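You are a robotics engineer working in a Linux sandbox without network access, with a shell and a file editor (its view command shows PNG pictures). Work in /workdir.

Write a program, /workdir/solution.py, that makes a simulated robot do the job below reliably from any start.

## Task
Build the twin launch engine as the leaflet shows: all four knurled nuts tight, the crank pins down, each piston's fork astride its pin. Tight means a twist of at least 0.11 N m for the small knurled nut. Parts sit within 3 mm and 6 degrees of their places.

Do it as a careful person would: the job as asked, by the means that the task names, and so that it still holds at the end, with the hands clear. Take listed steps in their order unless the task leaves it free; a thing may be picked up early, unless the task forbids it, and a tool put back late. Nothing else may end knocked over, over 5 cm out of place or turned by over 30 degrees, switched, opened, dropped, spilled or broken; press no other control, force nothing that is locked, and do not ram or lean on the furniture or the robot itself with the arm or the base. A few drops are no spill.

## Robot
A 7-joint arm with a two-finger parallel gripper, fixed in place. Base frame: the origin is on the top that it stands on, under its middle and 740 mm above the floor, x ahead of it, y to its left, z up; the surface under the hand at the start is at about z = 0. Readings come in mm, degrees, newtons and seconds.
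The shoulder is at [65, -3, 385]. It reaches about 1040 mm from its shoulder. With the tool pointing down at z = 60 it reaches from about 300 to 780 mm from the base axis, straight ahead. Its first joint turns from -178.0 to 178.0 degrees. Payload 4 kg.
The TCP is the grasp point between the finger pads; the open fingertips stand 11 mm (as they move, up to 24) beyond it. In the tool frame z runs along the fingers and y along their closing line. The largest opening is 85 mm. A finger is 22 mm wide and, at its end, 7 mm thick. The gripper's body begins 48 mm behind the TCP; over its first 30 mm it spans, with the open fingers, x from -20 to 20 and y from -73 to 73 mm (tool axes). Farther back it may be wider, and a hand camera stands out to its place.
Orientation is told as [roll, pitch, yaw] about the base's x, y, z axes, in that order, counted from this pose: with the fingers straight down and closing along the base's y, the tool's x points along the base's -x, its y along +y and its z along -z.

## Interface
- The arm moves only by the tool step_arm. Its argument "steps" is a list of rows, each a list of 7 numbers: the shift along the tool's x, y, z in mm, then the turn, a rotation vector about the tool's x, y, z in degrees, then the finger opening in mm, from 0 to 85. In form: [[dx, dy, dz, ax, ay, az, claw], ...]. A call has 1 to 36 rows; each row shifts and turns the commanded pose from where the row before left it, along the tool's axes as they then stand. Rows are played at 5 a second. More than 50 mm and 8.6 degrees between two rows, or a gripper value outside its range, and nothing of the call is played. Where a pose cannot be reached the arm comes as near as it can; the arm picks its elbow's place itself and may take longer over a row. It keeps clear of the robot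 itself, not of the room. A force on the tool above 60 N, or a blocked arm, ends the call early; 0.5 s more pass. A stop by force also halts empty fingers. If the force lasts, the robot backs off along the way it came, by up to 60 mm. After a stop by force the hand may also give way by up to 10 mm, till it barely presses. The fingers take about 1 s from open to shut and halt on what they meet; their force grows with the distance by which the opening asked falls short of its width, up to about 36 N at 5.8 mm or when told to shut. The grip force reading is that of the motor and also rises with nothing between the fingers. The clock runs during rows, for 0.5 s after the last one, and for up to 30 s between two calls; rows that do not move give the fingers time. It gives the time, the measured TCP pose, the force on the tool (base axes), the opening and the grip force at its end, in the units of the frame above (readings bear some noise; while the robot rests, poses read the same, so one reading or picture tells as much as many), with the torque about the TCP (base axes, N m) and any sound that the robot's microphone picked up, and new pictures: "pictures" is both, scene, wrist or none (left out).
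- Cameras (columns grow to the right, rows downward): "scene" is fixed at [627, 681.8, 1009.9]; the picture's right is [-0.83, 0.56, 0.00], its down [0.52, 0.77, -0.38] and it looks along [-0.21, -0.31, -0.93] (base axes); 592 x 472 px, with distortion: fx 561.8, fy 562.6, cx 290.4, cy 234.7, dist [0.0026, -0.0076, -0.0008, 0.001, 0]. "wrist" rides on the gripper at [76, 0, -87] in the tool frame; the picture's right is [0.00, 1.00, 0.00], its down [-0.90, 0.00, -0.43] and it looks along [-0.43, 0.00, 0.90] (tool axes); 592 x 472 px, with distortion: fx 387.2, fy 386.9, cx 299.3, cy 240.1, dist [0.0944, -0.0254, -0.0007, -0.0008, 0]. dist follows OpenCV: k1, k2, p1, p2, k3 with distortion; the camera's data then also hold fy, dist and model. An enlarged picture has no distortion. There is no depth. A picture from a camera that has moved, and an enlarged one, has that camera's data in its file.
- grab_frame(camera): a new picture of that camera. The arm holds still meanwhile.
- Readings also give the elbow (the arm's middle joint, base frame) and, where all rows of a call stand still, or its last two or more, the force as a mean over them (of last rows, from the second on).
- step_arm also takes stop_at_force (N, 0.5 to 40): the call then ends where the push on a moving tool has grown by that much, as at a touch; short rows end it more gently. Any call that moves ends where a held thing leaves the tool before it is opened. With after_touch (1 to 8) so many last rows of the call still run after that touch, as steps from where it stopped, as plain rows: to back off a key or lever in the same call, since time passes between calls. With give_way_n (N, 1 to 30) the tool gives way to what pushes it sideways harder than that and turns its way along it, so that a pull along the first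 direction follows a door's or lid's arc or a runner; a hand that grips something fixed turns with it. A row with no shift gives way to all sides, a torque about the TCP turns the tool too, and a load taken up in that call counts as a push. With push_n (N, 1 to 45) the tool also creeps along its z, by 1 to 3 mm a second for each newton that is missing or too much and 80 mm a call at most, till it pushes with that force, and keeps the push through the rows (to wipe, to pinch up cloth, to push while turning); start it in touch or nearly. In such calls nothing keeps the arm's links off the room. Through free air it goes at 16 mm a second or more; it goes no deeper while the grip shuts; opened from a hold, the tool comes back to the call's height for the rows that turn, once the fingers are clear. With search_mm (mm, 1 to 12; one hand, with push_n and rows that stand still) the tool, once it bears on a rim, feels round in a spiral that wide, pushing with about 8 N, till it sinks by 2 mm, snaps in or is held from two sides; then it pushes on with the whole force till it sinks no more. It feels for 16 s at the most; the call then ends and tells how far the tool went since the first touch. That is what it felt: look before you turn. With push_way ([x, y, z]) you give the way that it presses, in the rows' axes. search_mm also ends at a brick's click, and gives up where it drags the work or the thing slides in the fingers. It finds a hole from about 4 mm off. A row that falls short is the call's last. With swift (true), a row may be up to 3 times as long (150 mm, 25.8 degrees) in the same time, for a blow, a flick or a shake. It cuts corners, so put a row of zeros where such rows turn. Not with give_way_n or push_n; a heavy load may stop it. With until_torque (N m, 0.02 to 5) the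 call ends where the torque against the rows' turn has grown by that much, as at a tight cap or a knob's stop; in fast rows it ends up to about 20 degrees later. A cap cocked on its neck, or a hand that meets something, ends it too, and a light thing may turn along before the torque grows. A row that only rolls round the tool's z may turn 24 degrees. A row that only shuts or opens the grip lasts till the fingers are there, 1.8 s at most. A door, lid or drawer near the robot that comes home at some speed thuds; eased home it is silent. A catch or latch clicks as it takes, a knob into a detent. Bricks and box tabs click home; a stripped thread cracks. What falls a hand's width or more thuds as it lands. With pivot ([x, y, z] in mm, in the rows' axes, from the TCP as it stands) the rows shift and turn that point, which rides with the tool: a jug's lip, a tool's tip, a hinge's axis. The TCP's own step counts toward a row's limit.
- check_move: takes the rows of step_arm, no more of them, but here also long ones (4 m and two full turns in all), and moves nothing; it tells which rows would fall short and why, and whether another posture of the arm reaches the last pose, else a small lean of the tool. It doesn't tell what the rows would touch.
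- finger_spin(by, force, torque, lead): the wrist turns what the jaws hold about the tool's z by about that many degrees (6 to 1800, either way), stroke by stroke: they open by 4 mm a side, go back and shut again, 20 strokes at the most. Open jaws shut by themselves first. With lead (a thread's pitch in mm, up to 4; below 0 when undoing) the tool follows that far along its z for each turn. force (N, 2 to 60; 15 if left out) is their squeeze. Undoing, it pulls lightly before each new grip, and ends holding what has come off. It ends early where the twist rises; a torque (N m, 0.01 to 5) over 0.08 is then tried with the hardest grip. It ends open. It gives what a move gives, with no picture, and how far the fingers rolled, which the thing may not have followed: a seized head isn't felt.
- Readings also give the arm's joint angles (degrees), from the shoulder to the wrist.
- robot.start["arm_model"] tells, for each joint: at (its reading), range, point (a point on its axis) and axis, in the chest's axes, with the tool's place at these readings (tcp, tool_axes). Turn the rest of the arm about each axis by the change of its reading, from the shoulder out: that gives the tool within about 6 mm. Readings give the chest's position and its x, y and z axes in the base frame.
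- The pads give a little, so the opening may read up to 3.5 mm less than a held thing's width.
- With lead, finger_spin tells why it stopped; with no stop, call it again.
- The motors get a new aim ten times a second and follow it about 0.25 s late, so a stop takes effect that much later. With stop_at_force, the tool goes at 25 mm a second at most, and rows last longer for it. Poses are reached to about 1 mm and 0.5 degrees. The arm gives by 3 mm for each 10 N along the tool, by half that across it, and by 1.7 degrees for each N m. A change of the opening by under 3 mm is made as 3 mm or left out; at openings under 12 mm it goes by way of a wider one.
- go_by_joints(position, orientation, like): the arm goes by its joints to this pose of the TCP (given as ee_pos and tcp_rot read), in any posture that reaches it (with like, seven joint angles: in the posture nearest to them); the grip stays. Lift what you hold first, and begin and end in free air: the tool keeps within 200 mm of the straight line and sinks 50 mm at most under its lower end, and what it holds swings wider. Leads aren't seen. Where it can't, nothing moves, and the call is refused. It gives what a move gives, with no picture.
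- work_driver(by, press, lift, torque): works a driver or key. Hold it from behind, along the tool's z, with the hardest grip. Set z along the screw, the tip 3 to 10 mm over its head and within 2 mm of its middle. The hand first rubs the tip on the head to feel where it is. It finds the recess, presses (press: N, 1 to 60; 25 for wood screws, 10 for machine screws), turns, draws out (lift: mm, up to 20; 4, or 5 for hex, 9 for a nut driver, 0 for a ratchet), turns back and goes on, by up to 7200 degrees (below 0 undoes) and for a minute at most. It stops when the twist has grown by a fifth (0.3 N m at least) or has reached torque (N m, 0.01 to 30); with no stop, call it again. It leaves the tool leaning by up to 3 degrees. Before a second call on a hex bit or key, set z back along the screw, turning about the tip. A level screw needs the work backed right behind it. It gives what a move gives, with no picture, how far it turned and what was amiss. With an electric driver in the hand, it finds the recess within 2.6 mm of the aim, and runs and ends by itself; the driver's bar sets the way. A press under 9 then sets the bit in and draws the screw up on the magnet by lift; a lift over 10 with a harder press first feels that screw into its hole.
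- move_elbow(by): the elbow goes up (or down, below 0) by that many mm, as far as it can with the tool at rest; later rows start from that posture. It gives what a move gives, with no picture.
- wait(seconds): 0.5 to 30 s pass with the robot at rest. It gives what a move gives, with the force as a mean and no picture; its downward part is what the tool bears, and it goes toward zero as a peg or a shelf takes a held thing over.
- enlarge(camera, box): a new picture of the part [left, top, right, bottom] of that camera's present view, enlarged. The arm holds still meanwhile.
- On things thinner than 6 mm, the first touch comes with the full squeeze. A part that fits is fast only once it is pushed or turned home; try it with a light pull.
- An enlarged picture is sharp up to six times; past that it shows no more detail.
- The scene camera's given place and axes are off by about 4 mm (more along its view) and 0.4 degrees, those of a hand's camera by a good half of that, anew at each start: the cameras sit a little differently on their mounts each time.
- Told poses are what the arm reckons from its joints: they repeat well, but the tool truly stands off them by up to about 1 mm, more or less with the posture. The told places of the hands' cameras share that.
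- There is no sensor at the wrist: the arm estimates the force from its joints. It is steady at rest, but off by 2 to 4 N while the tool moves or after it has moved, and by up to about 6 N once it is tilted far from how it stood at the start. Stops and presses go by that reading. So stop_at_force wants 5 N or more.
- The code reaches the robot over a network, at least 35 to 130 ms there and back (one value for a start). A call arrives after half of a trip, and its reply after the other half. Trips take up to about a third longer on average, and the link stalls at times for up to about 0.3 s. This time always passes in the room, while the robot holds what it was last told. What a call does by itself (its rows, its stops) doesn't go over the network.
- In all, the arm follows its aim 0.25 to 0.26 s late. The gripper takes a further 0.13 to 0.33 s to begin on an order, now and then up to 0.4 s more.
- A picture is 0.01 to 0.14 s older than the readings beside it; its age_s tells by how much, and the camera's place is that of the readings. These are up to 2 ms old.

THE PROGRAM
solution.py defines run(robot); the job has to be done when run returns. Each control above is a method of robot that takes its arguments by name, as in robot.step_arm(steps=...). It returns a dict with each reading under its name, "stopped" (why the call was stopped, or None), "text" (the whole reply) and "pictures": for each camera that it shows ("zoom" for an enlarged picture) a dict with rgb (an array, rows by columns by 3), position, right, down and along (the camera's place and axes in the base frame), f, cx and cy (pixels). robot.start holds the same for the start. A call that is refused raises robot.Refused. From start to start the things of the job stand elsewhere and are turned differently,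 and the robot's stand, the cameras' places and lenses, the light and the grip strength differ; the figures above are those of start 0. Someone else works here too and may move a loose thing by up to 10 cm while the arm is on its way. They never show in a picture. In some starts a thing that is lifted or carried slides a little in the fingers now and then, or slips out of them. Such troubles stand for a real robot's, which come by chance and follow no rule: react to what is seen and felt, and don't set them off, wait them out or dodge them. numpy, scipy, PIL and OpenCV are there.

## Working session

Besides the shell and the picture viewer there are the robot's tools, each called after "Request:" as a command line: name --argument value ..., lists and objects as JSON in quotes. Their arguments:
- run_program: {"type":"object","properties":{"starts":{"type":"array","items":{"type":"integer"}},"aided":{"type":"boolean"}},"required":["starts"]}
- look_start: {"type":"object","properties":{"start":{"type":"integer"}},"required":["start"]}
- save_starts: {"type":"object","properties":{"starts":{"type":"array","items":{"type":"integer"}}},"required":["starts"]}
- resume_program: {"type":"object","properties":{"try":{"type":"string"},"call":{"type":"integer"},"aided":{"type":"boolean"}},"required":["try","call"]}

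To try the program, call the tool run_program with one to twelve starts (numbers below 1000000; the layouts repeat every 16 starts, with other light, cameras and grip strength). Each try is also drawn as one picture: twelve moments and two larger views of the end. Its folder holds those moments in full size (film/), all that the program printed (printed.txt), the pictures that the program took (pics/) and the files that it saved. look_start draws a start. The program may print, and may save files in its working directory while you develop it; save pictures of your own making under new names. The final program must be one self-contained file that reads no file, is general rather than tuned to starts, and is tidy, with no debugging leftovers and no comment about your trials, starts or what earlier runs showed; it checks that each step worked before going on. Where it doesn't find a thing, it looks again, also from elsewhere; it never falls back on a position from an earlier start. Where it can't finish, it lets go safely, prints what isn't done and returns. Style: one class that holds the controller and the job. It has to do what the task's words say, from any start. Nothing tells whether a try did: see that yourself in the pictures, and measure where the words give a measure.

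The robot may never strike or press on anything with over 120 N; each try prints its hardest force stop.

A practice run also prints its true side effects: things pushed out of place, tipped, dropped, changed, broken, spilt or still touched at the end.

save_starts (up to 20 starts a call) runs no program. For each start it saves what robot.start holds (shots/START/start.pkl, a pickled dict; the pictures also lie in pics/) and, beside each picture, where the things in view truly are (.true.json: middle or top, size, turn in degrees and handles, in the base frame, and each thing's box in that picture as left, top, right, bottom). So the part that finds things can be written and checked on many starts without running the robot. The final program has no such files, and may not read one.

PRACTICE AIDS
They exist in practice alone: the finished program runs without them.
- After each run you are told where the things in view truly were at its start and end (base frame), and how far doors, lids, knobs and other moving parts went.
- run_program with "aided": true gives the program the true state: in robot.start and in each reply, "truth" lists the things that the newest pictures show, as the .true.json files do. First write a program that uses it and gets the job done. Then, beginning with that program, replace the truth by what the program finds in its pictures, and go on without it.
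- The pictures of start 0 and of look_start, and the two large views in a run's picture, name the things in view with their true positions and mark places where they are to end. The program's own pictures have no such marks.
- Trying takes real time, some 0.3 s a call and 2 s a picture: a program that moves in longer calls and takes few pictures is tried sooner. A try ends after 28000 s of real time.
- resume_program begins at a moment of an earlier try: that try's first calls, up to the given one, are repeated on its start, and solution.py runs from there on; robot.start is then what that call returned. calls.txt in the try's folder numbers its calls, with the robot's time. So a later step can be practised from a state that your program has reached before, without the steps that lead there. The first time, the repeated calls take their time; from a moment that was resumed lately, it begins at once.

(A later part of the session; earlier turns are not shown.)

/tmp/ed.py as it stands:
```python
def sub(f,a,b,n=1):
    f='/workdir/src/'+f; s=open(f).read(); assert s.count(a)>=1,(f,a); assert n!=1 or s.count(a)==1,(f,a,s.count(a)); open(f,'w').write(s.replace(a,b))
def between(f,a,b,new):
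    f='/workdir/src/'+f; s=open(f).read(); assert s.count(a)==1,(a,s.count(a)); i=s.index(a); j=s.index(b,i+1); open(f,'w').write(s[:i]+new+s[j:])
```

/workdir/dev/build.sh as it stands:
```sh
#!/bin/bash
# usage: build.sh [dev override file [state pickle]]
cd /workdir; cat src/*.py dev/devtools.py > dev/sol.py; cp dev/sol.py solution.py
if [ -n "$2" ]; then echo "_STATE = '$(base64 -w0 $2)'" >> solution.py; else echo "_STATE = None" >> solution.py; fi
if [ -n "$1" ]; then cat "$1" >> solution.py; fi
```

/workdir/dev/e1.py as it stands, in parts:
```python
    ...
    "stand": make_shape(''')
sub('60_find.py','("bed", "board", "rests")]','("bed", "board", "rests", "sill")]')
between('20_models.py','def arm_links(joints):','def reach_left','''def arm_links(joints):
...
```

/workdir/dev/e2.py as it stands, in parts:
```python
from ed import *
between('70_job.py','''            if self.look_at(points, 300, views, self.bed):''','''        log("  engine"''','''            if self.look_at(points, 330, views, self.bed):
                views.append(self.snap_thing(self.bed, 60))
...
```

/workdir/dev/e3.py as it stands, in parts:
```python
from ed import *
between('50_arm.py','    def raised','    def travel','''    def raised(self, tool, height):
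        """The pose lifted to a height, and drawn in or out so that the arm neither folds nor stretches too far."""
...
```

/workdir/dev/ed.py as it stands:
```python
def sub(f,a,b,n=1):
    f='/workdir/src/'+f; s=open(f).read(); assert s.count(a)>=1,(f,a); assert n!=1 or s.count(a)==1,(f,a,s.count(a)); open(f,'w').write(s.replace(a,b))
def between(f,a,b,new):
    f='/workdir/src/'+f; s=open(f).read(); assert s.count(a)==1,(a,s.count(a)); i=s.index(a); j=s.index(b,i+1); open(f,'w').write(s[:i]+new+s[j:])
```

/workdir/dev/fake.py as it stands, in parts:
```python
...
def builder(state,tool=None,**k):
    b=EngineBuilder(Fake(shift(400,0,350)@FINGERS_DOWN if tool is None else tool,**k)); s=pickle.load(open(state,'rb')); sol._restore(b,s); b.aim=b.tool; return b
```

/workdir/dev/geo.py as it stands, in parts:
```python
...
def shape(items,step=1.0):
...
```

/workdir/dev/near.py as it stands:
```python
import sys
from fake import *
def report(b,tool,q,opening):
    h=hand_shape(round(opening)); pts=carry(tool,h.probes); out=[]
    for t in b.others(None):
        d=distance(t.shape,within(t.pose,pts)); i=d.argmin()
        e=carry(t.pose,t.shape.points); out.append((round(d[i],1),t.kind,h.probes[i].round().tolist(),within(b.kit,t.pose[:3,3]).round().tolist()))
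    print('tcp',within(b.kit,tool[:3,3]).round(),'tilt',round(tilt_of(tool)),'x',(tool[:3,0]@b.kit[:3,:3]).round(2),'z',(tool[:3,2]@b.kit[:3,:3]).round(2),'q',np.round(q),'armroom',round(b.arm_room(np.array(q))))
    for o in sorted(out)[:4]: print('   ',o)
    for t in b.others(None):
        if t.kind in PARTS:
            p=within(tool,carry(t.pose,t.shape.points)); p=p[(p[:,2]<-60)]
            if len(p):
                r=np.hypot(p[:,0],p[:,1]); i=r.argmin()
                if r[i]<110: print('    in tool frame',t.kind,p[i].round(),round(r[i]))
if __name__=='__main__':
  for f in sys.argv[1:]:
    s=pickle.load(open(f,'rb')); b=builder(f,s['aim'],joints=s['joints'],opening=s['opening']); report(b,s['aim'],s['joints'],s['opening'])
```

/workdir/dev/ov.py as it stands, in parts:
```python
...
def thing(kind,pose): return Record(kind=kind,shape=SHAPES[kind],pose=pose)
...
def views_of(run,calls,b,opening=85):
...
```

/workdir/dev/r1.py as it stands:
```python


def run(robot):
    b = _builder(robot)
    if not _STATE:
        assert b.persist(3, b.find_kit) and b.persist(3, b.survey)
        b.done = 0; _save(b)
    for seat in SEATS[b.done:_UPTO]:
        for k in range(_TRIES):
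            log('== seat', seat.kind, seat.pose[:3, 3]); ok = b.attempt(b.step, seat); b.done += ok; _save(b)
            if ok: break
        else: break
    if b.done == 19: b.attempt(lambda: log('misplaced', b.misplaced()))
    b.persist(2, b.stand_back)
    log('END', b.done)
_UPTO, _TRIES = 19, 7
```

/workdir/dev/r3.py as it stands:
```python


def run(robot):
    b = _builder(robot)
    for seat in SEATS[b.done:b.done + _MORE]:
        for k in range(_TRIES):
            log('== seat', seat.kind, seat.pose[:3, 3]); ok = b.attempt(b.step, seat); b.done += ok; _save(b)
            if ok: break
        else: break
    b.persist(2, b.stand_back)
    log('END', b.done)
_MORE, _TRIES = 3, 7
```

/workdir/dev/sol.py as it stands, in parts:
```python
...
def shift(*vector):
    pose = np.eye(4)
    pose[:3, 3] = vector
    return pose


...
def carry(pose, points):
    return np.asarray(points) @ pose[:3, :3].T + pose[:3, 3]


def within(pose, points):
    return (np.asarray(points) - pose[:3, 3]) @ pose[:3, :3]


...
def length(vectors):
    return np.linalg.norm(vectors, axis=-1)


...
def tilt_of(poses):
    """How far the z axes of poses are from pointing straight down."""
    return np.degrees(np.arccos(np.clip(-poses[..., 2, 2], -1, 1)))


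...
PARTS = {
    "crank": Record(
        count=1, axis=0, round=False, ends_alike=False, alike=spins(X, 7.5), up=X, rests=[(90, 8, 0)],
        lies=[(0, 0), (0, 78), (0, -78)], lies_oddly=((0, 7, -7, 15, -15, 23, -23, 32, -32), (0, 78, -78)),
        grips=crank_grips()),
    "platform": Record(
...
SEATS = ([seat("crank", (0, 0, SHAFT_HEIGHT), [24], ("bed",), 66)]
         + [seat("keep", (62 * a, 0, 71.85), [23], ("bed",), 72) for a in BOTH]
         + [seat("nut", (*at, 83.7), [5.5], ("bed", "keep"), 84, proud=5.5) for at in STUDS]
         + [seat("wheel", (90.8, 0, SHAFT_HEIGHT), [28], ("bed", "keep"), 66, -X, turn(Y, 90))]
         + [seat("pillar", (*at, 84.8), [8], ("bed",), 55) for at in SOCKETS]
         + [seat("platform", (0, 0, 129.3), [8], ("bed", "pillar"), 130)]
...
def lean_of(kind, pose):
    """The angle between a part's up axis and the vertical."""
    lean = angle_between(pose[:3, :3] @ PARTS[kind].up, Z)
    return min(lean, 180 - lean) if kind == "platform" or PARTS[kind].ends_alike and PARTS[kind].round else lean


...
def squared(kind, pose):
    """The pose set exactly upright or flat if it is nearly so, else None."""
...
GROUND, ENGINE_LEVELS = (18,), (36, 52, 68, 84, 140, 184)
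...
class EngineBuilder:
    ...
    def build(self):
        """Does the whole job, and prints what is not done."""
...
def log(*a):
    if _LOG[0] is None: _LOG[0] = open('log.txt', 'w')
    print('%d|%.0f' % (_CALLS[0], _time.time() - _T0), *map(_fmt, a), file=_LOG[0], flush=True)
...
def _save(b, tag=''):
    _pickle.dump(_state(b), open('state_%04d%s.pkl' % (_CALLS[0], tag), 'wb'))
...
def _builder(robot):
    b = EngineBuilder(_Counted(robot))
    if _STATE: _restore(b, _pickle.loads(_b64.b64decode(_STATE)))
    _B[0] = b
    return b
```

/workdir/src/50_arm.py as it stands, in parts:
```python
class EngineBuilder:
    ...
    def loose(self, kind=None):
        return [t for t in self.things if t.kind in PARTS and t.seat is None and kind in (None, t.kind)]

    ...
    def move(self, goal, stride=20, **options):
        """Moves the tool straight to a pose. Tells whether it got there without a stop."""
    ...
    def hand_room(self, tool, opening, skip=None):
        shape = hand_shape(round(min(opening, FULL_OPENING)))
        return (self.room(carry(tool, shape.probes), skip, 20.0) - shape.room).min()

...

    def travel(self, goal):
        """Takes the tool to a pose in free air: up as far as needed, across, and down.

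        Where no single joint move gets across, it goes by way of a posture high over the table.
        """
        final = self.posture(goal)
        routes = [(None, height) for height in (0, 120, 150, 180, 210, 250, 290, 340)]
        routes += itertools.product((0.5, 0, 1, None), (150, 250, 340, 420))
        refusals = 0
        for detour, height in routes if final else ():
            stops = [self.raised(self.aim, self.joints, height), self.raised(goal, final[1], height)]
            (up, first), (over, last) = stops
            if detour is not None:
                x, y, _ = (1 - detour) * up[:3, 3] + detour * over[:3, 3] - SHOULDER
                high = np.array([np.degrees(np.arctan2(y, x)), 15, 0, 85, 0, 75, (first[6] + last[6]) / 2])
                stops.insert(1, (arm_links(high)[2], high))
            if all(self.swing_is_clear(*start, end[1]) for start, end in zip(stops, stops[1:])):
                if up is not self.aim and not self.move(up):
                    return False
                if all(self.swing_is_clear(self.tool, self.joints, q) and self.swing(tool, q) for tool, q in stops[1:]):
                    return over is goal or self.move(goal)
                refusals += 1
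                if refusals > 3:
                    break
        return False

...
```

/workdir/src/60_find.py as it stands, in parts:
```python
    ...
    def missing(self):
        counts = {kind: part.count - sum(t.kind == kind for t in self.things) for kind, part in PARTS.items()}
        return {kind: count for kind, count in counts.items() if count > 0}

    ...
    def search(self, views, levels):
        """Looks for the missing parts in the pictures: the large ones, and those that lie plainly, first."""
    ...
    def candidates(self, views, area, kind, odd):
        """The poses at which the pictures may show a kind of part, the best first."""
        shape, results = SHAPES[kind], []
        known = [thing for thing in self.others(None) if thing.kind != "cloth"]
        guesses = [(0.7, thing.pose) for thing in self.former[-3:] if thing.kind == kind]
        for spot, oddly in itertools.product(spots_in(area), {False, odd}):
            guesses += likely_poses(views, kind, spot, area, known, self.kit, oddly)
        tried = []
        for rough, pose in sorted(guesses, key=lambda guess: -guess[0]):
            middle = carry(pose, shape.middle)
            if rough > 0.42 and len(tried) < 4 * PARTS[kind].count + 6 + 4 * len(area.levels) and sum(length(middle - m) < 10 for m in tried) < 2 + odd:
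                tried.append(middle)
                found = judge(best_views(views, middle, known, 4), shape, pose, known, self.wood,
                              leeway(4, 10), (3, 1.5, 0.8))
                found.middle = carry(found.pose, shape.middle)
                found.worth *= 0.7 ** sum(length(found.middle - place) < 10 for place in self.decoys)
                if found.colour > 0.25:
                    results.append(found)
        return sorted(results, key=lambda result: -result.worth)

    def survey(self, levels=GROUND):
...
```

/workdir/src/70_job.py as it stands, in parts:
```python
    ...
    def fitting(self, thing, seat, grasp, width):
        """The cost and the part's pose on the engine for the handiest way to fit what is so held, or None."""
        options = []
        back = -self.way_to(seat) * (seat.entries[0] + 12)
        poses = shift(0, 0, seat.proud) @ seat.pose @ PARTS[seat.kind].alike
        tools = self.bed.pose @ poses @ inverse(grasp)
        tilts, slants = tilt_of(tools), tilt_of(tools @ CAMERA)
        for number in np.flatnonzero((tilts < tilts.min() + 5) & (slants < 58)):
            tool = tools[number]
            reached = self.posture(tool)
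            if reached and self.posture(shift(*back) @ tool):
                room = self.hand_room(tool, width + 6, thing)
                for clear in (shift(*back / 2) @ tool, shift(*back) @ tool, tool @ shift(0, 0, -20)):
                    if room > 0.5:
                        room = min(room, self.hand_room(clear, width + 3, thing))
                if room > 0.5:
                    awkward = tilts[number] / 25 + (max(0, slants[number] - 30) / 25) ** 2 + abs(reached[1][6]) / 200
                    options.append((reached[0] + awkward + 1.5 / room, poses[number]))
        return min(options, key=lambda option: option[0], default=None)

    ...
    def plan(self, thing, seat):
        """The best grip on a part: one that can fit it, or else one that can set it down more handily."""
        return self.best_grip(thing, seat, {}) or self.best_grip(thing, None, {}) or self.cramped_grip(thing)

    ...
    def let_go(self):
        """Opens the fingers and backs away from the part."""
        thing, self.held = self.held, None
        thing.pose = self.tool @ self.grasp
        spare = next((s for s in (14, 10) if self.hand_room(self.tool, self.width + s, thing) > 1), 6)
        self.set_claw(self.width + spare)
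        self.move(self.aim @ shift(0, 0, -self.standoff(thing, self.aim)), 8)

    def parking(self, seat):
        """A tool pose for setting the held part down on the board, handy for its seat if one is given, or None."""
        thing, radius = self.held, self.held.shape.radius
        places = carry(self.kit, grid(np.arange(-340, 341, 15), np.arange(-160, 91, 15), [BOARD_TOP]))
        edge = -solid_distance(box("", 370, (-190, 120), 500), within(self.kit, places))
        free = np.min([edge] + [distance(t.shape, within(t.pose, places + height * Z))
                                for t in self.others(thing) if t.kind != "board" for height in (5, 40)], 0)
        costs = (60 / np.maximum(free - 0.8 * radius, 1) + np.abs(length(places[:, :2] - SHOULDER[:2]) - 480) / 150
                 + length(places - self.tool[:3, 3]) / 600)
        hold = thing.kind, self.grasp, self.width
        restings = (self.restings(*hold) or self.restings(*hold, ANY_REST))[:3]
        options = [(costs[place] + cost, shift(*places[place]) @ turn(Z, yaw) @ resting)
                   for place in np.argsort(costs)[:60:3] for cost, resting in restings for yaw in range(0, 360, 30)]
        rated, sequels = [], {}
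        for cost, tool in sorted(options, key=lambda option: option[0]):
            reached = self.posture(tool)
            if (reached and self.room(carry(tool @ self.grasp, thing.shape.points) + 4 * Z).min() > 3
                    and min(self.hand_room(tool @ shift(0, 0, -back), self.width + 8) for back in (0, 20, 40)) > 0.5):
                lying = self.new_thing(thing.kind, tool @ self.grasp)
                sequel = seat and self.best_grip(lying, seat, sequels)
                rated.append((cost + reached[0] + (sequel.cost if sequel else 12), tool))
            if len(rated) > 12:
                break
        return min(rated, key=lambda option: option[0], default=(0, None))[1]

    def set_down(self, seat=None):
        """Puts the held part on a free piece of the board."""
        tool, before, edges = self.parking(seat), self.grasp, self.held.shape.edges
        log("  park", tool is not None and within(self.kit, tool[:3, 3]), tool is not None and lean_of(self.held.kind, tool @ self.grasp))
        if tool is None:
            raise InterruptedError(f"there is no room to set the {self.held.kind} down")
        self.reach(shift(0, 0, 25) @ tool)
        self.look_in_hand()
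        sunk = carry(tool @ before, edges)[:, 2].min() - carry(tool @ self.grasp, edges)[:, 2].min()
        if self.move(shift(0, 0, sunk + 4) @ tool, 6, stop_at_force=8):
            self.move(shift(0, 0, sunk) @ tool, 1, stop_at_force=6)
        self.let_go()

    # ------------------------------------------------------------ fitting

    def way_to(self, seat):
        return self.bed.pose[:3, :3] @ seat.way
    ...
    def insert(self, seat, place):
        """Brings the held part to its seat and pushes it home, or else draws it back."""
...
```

View /tmp/o.png

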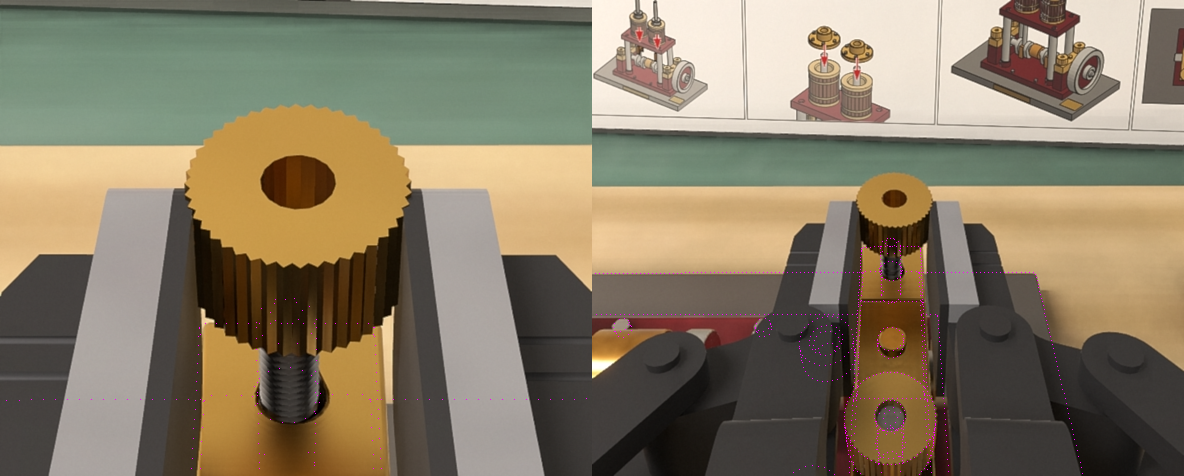

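```bash
cd /workdir/dev; export OMP_NUM_THREADS=1 OPENBLAS_NUM_THREADS=1; cat > /tmp/e.py <<'E'
from ed import *
sub('70_job.py','''                room = self.hand_room(tool, width + 6, thing)
                for clear in (shift(*back / 2) @ tool, shift(*back) @ tool, tool @ shift(0, 0, -20)):
                    if room > 0.5:
                        room = min(room, self.hand_room(clear, width + 3, thing))
''','''                room = self.hand_room(tool, width + 6, thing)
                for clear, spare in ((tool, 0), (shift(*back / 2) @ tool, 0), (shift(*back) @ tool, 0),
                                     (tool @ shift(0, 0, -20), 6)):
                    if room > 0.5:
                        room = min(room, self.hand_room(clear, width + spare, thing))
''')
sub('60_find.py','''                found.worth *= 0.7 ** sum(length(found.middle - place) < 10 for place in self.decoys)
                if found.colour > 0.25:
                    results.append(found)
        return sorted(results, key=lambda result: -result.worth)
''','''                shown = found.extent / (shape.step * (len(shape.edges) + len(shape.flanks)))
                found.worth *= min(1, 1.2 * shown ** 0.5)
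                found.worth *= 0.7 ** sum(length(found.middle - place) < 10 for place in self.decoys)
                if found.colour > 0.25:
                    results.append(found)
        return sorted(results, key=lambda result: (0.2 - result.worth) * result.extent ** 0.5)
''')
sub('70_job.py','''            self.move(shift(0, 0, sunk) @ tool, 1, stop_at_force=6)
        self.let_go()
''','''            self.move(shift(0, 0, sunk) @ tool, 1, stop_at_force=6)
        if self.tool[2, 3] > tool[2, 3] + sunk + 9:
            self.last_seen = tool[:3, 3]
            raise InterruptedError(f"something is in the way of the {self.held.kind}")
        self.let_go()
''')
sub('70_job.py','''                 + length(places - self.tool[:3, 3]) / 600)
''','''                 + length(places - self.tool[:3, 3]) / 600)
        if self.last_seen is not None:
            costs += 20 * (length((places - self.last_seen)[:, :2]) < 130)
''')
sub('70_job.py','''                rated.append((cost + reached[0] + (sequel.cost if sequel else 12), tool))
''','''                across, _, upright = np.abs(lying.pose[:3, 2] @ self.kit[:3, :3])
                rolls_off = PARTS[thing.kind].round * (upright < 0.7) * across * (within(self.kit, tool[:3, 3])[1] < -40)
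                rated.append((cost + reached[0] + 3 * rolls_off + (sequel.cost if sequel else 12), tool))
''')
sub('50_arm.py','''                    return over is goal or self.move(goal)
''','''                    return over is goal or self.descend(goal)
''')
sub('50_arm.py','''    def travel(self, goal):''','''    def descend(self, goal):
        """Goes down to a pose. At a touch it goes back up, and notes the place as one to look at."""
        start = self.aim
        if self.move(goal, stop_at_force=15):
            return True
        self.last_seen = goal[:3, 3]
        self.move(start)
        return False

    def travel(self, goal):''')
E
PYTHONPATH=. python /tmp/e.py; cd ..; dev/build.sh dev/r1.py; cd dev; cat > t_sur.py <<'E'
import sys,time; sys.path.insert(0,'/workdir/dev')
from fake import *
sol.log=lambda *a: None
for run in sys.argv[1:]:
    f=sorted(glob.glob(run+'/state_*'))[0]; b=builder(f); n=int(f[-8:-4]); V=views_of(run,range(22,n+1),b)
    old=[t for t in b.loose() if t.kind not in('pillar','piston','platform')]
    b.things=[t for t in b.things if t.kind!='cloth' and not any(t is o for o in old)]
    t0=time.time(); b.search(V,GROUND); out=run[-11:]+' %.0fs missing %s '%(time.time()-t0,b.missing())
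    for t in b.loose():
        if t.kind not in('pillar','piston','platform'):
            m=carry(t.pose,t.shape.middle); d=min([length(m-carry(o.pose,o.shape.middle)) for o in old if o.kind==t.kind]+[999])
            if d>3: out+='[NEW %s %s %.0f] '%(t.kind,within(b.kit,m).round(),d)
    for seat in SEATS:
        if not b.loose(seat.kind): continue
        t=min(b.loose(seat.kind),key=lambda t:length(t.pose[:3,3]-b.kit[:3,3])); t0=time.time()
        lv=squared(t.kind,t.pose)
        if lv is not None: t.pose=lv
        p=b.plan(t,seat)
        if p is None or not p.direct or p.cost>6 or time.time()-t0>15:
            out+='%s%s l%.0f %s (%.0fs) | '%(seat.kind,within(b.kit,t.pose[:3,3]).round().astype(int).tolist(),lean_of(t.kind,t.pose),p and '%.1f%s w%.0f+%.0f t%.0f'%(p.cost,'' if p.direct else ' PARK',p.width,p.opening-p.width,tilt_of(p.tool)),time.time()-t0)
        t.pose=b.kit@seat.pose; t.seat=seat
    print(out,flush=True)
E
(nohup python t_sur.py ../runs/047_start{75,66,67,68,69,70,74,76} > /tmp/a.txt 2>&1 &); (nohup python t_sur.py ../runs/039_start{49,55,56} ../runs/036_start{32,41,45,46,47} > /tmp/b.txt 2>&1 &); sleep 570; cat /tmp/a.txt /tmp/b.txt
```

```text
047_start75 19s missing {} [NEW wheel [  96. -139.   47.] 432] keep[-378, -123, 16] l25 8.2 w58+12 t26 (0s) | nut[-315, -172, 18] l0 4.3 w17+12 t15 (18s) | nut[-400, 36, 6] l0 4.7 w17+7 t15 (19s) | 
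047_start66 18s missing {} nut[-383, -33, 6] l13 3.5 PARK w17+12 t12 (42s) | 
047_start67 16s missing {} 
047_start68 18s missing {} keep[-337, -116, 19] l0 6.1 w58+12 t30 (1s) | keep[-393, 12, 10] l90 9.0 PARK w58+12 t30 (1s) | nut[-244, -116, 19] l0 1.8 PARK w17+12 t10 (44s) | nut[-288, -203, 7] l0 8.2 w17+4 t30 (15s) | 
047_start69 17s missing {} keep[-361, -86, 19] l0 7.5 w16+12 t30 (2s) | nut[-314, -201, 7] l0 1.6 PARK w17+12 t42 (25s) | nut[-365, -198, 7] l0 2.7 PARK w17+12 t43 (13s) | cylinder[194, 136, 20] l90 9.0 PARK w37+12 t15 (3s) | 
047_start70 20s missing {} cylinder[398, -100, 19] l90 6.6 w37+12 t15 (1s) | 
039_start49 18s missing {} head[378, -113, 3] l17 7.1 w18+12 t29 (9s) | 
039_start55 14s missing {} nut[-378, -186, 9] l47 7.4 w17+12 t15 (4s) | cylinder[212, 100, 12] l0 7.4 w37+12 t60 (4s) | 
039_start56 19s missing {} head[374, -111, 9] l42 4.8 w18+12 t28 (22s) | 
036_start32 18s missing {} nut[-377, 41, 12] l90 8.8 PARK w17+12 t15 (2s) | head[241, 98, 11] l0 5.8 w18+12 t15 (16s) | 
036_start41 26s missing {} cylinder[394, -39, 19] l90 6.5 PARK w37+12 t1 (1s) | head[262, -196, 8] l36 5.5 w18+12 t7 (18s) | head[355, -195, 8] l40 6.7 w18+12 t6 (18s) | 
036_start45 22s missing {} keep[-350, -194, 16] l20 6.8 PARK w16+12 t55 (0s) | 
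036_start46 17s missing {} 
036_start47 18s missing {} crank[29, -79, 22] l90 6.4 w70+4 t1 (4s) | keep[-374, -172, 15] l21 7.4 w16+12 t24 (1s) | 
```

```bash
cd /workdir; sed -i 's/^_MORE, _TRIES = .*/_MORE, _TRIES = 1, 7/' dev/r3.py; dev/build.sh dev/r3.py runs/047_start67/state_0980.pkl
```

```text
(no output)
```

Request:
resume_program --try "047_start67" --call 980

```text
start 67: the program ran to its end; ended at 2214 s after 87 calls; force stops 0; side effects: none; picture: runs/051_start67/film.png
truly, at the start (base frame, mm): bright twin crank middle [590.0, 132.0, 30.0], turned 135.0 degrees; brass bearing keep middle [804.0, -145.0, 18.0], turned 113.0 degrees; brass bearing keep middle [745.0, -244.0, 16.0], turned -126.0 degrees; maroon disc wheel middle [456.0, 205.0, 48.0], turned -134.0 degrees; turned pillar middle [701.0, -46.0, 61.0], turned 135.0 degrees; turned pillar middle [665.0, -81.0, 61.0], turned 135.0 degrees; turned pillar middle [668.0, -12.0, 61.0], turned 135.0 degrees; turned pillar middle [632.0, -48.0, 61.0], turned 135.0 degrees; maroon cylinder platform middle [636.0, -193.0, 24.0], turned 135.0 degrees; lagged cylinder middle [359.0, -4.0, 38.0], turned -59.0 degrees; fork-ended piston middle [318.0, 134.0, 87.0], turned 135.0 degrees; brass gland head middle [495.0, 275.0, 23.0], turned 147.0 degrees; lagged cylinder middle [375.0, 342.0, 38.0], turned -83.0 degrees; fork-ended piston middle [254.0, 198.0, 87.0], turned 135.0 degrees; brass gland head middle [234.0, 289.0, 23.0], turned 112.0 degrees; small knurled nut middle [695.0, -269.0, 18.0], turned -179.0 degrees
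truly, at the end (base frame, mm): bright twin crank middle [482.0, 42.0, 62.0], turned 135.0 degrees; brass bearing keep middle [535.0, -11.0, 72.0], turned -45.0 degrees; brass bearing keep middle [448.0, 76.0, 72.0], turned 135.0 degrees; maroon disc wheel middle [427.0, 97.0, 65.0], turned 135.0 degrees; turned pillar middle [446.0, 48.0, 85.0], turned 136.0 degrees; turned pillar middle [476.0, 77.0, 85.0], turned 144.0 degrees; turned pillar middle [507.0, -13.0, 85.0], turned 93.0 degrees; turned pillar middle [537.0, 17.0, 85.0], turned -172.0 degrees; maroon cylinder platform middle [492.0, 32.0, 129.0], turned 135.0 degrees; lagged cylinder middle [508.0, 16.0, 153.0], turned -170.0 degrees; fork-ended piston middle [508.0, 16.0, 123.0], turned 134.0 degrees; brass gland head middle [508.0, 16.0, 183.0], turned 121.0 degrees; lagged cylinder middle [475.0, 49.0, 153.0], turned -139.0 degrees; fork-ended piston middle [475.0, 50.0, 123.0], turned 134.0 degrees; brass gland head middle [475.0, 49.0, 183.0], turned 12.0 degrees; small knurled nut middle [433.0, 61.0, 84.0], turned -156.0 degrees
```

```bash
cd /workdir; cat > dev/r4.py <<'E'


def run(robot):
    b = _builder(robot)
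    step, survey = b.step, b.survey
    def logged(seat):
        b.done = next(i for i, s in enumerate(SEATS) if s is seat)
        if b.done == 0 and not _os.path.exists('first'): open('first', 'w'); _save(b)
        log('== seat', seat.kind, seat.pose[:3, 3])
        try:
            ok = step(seat); b.done += ok
            return ok
        finally:
            _save(b)
    b.step = logged
    b.build()
    log('END', getattr(b, 'done', None))
E
dev/build.sh dev/r4.py; rm -rf bak/src_052; cp -r src bak/src_052; cat dev/sum.sh
```

```text
#!/bin/bash
for d in /workdir/runs/$1_start*; do echo "## $(basename $d): $(grep -E 'TROUBLE|END|leant|ARMROOM|slip |misplaced|park|sound|Traceback' $d/log.txt | sed -e 's/|[0-9]* */ /' -e 's/! refused go_by_joints.*/REF/' -e 's/TROUBLE the //' | uniq -f1 | cut -c1-70 | head -${2:-14} | tr '\n' ';')"; done
```

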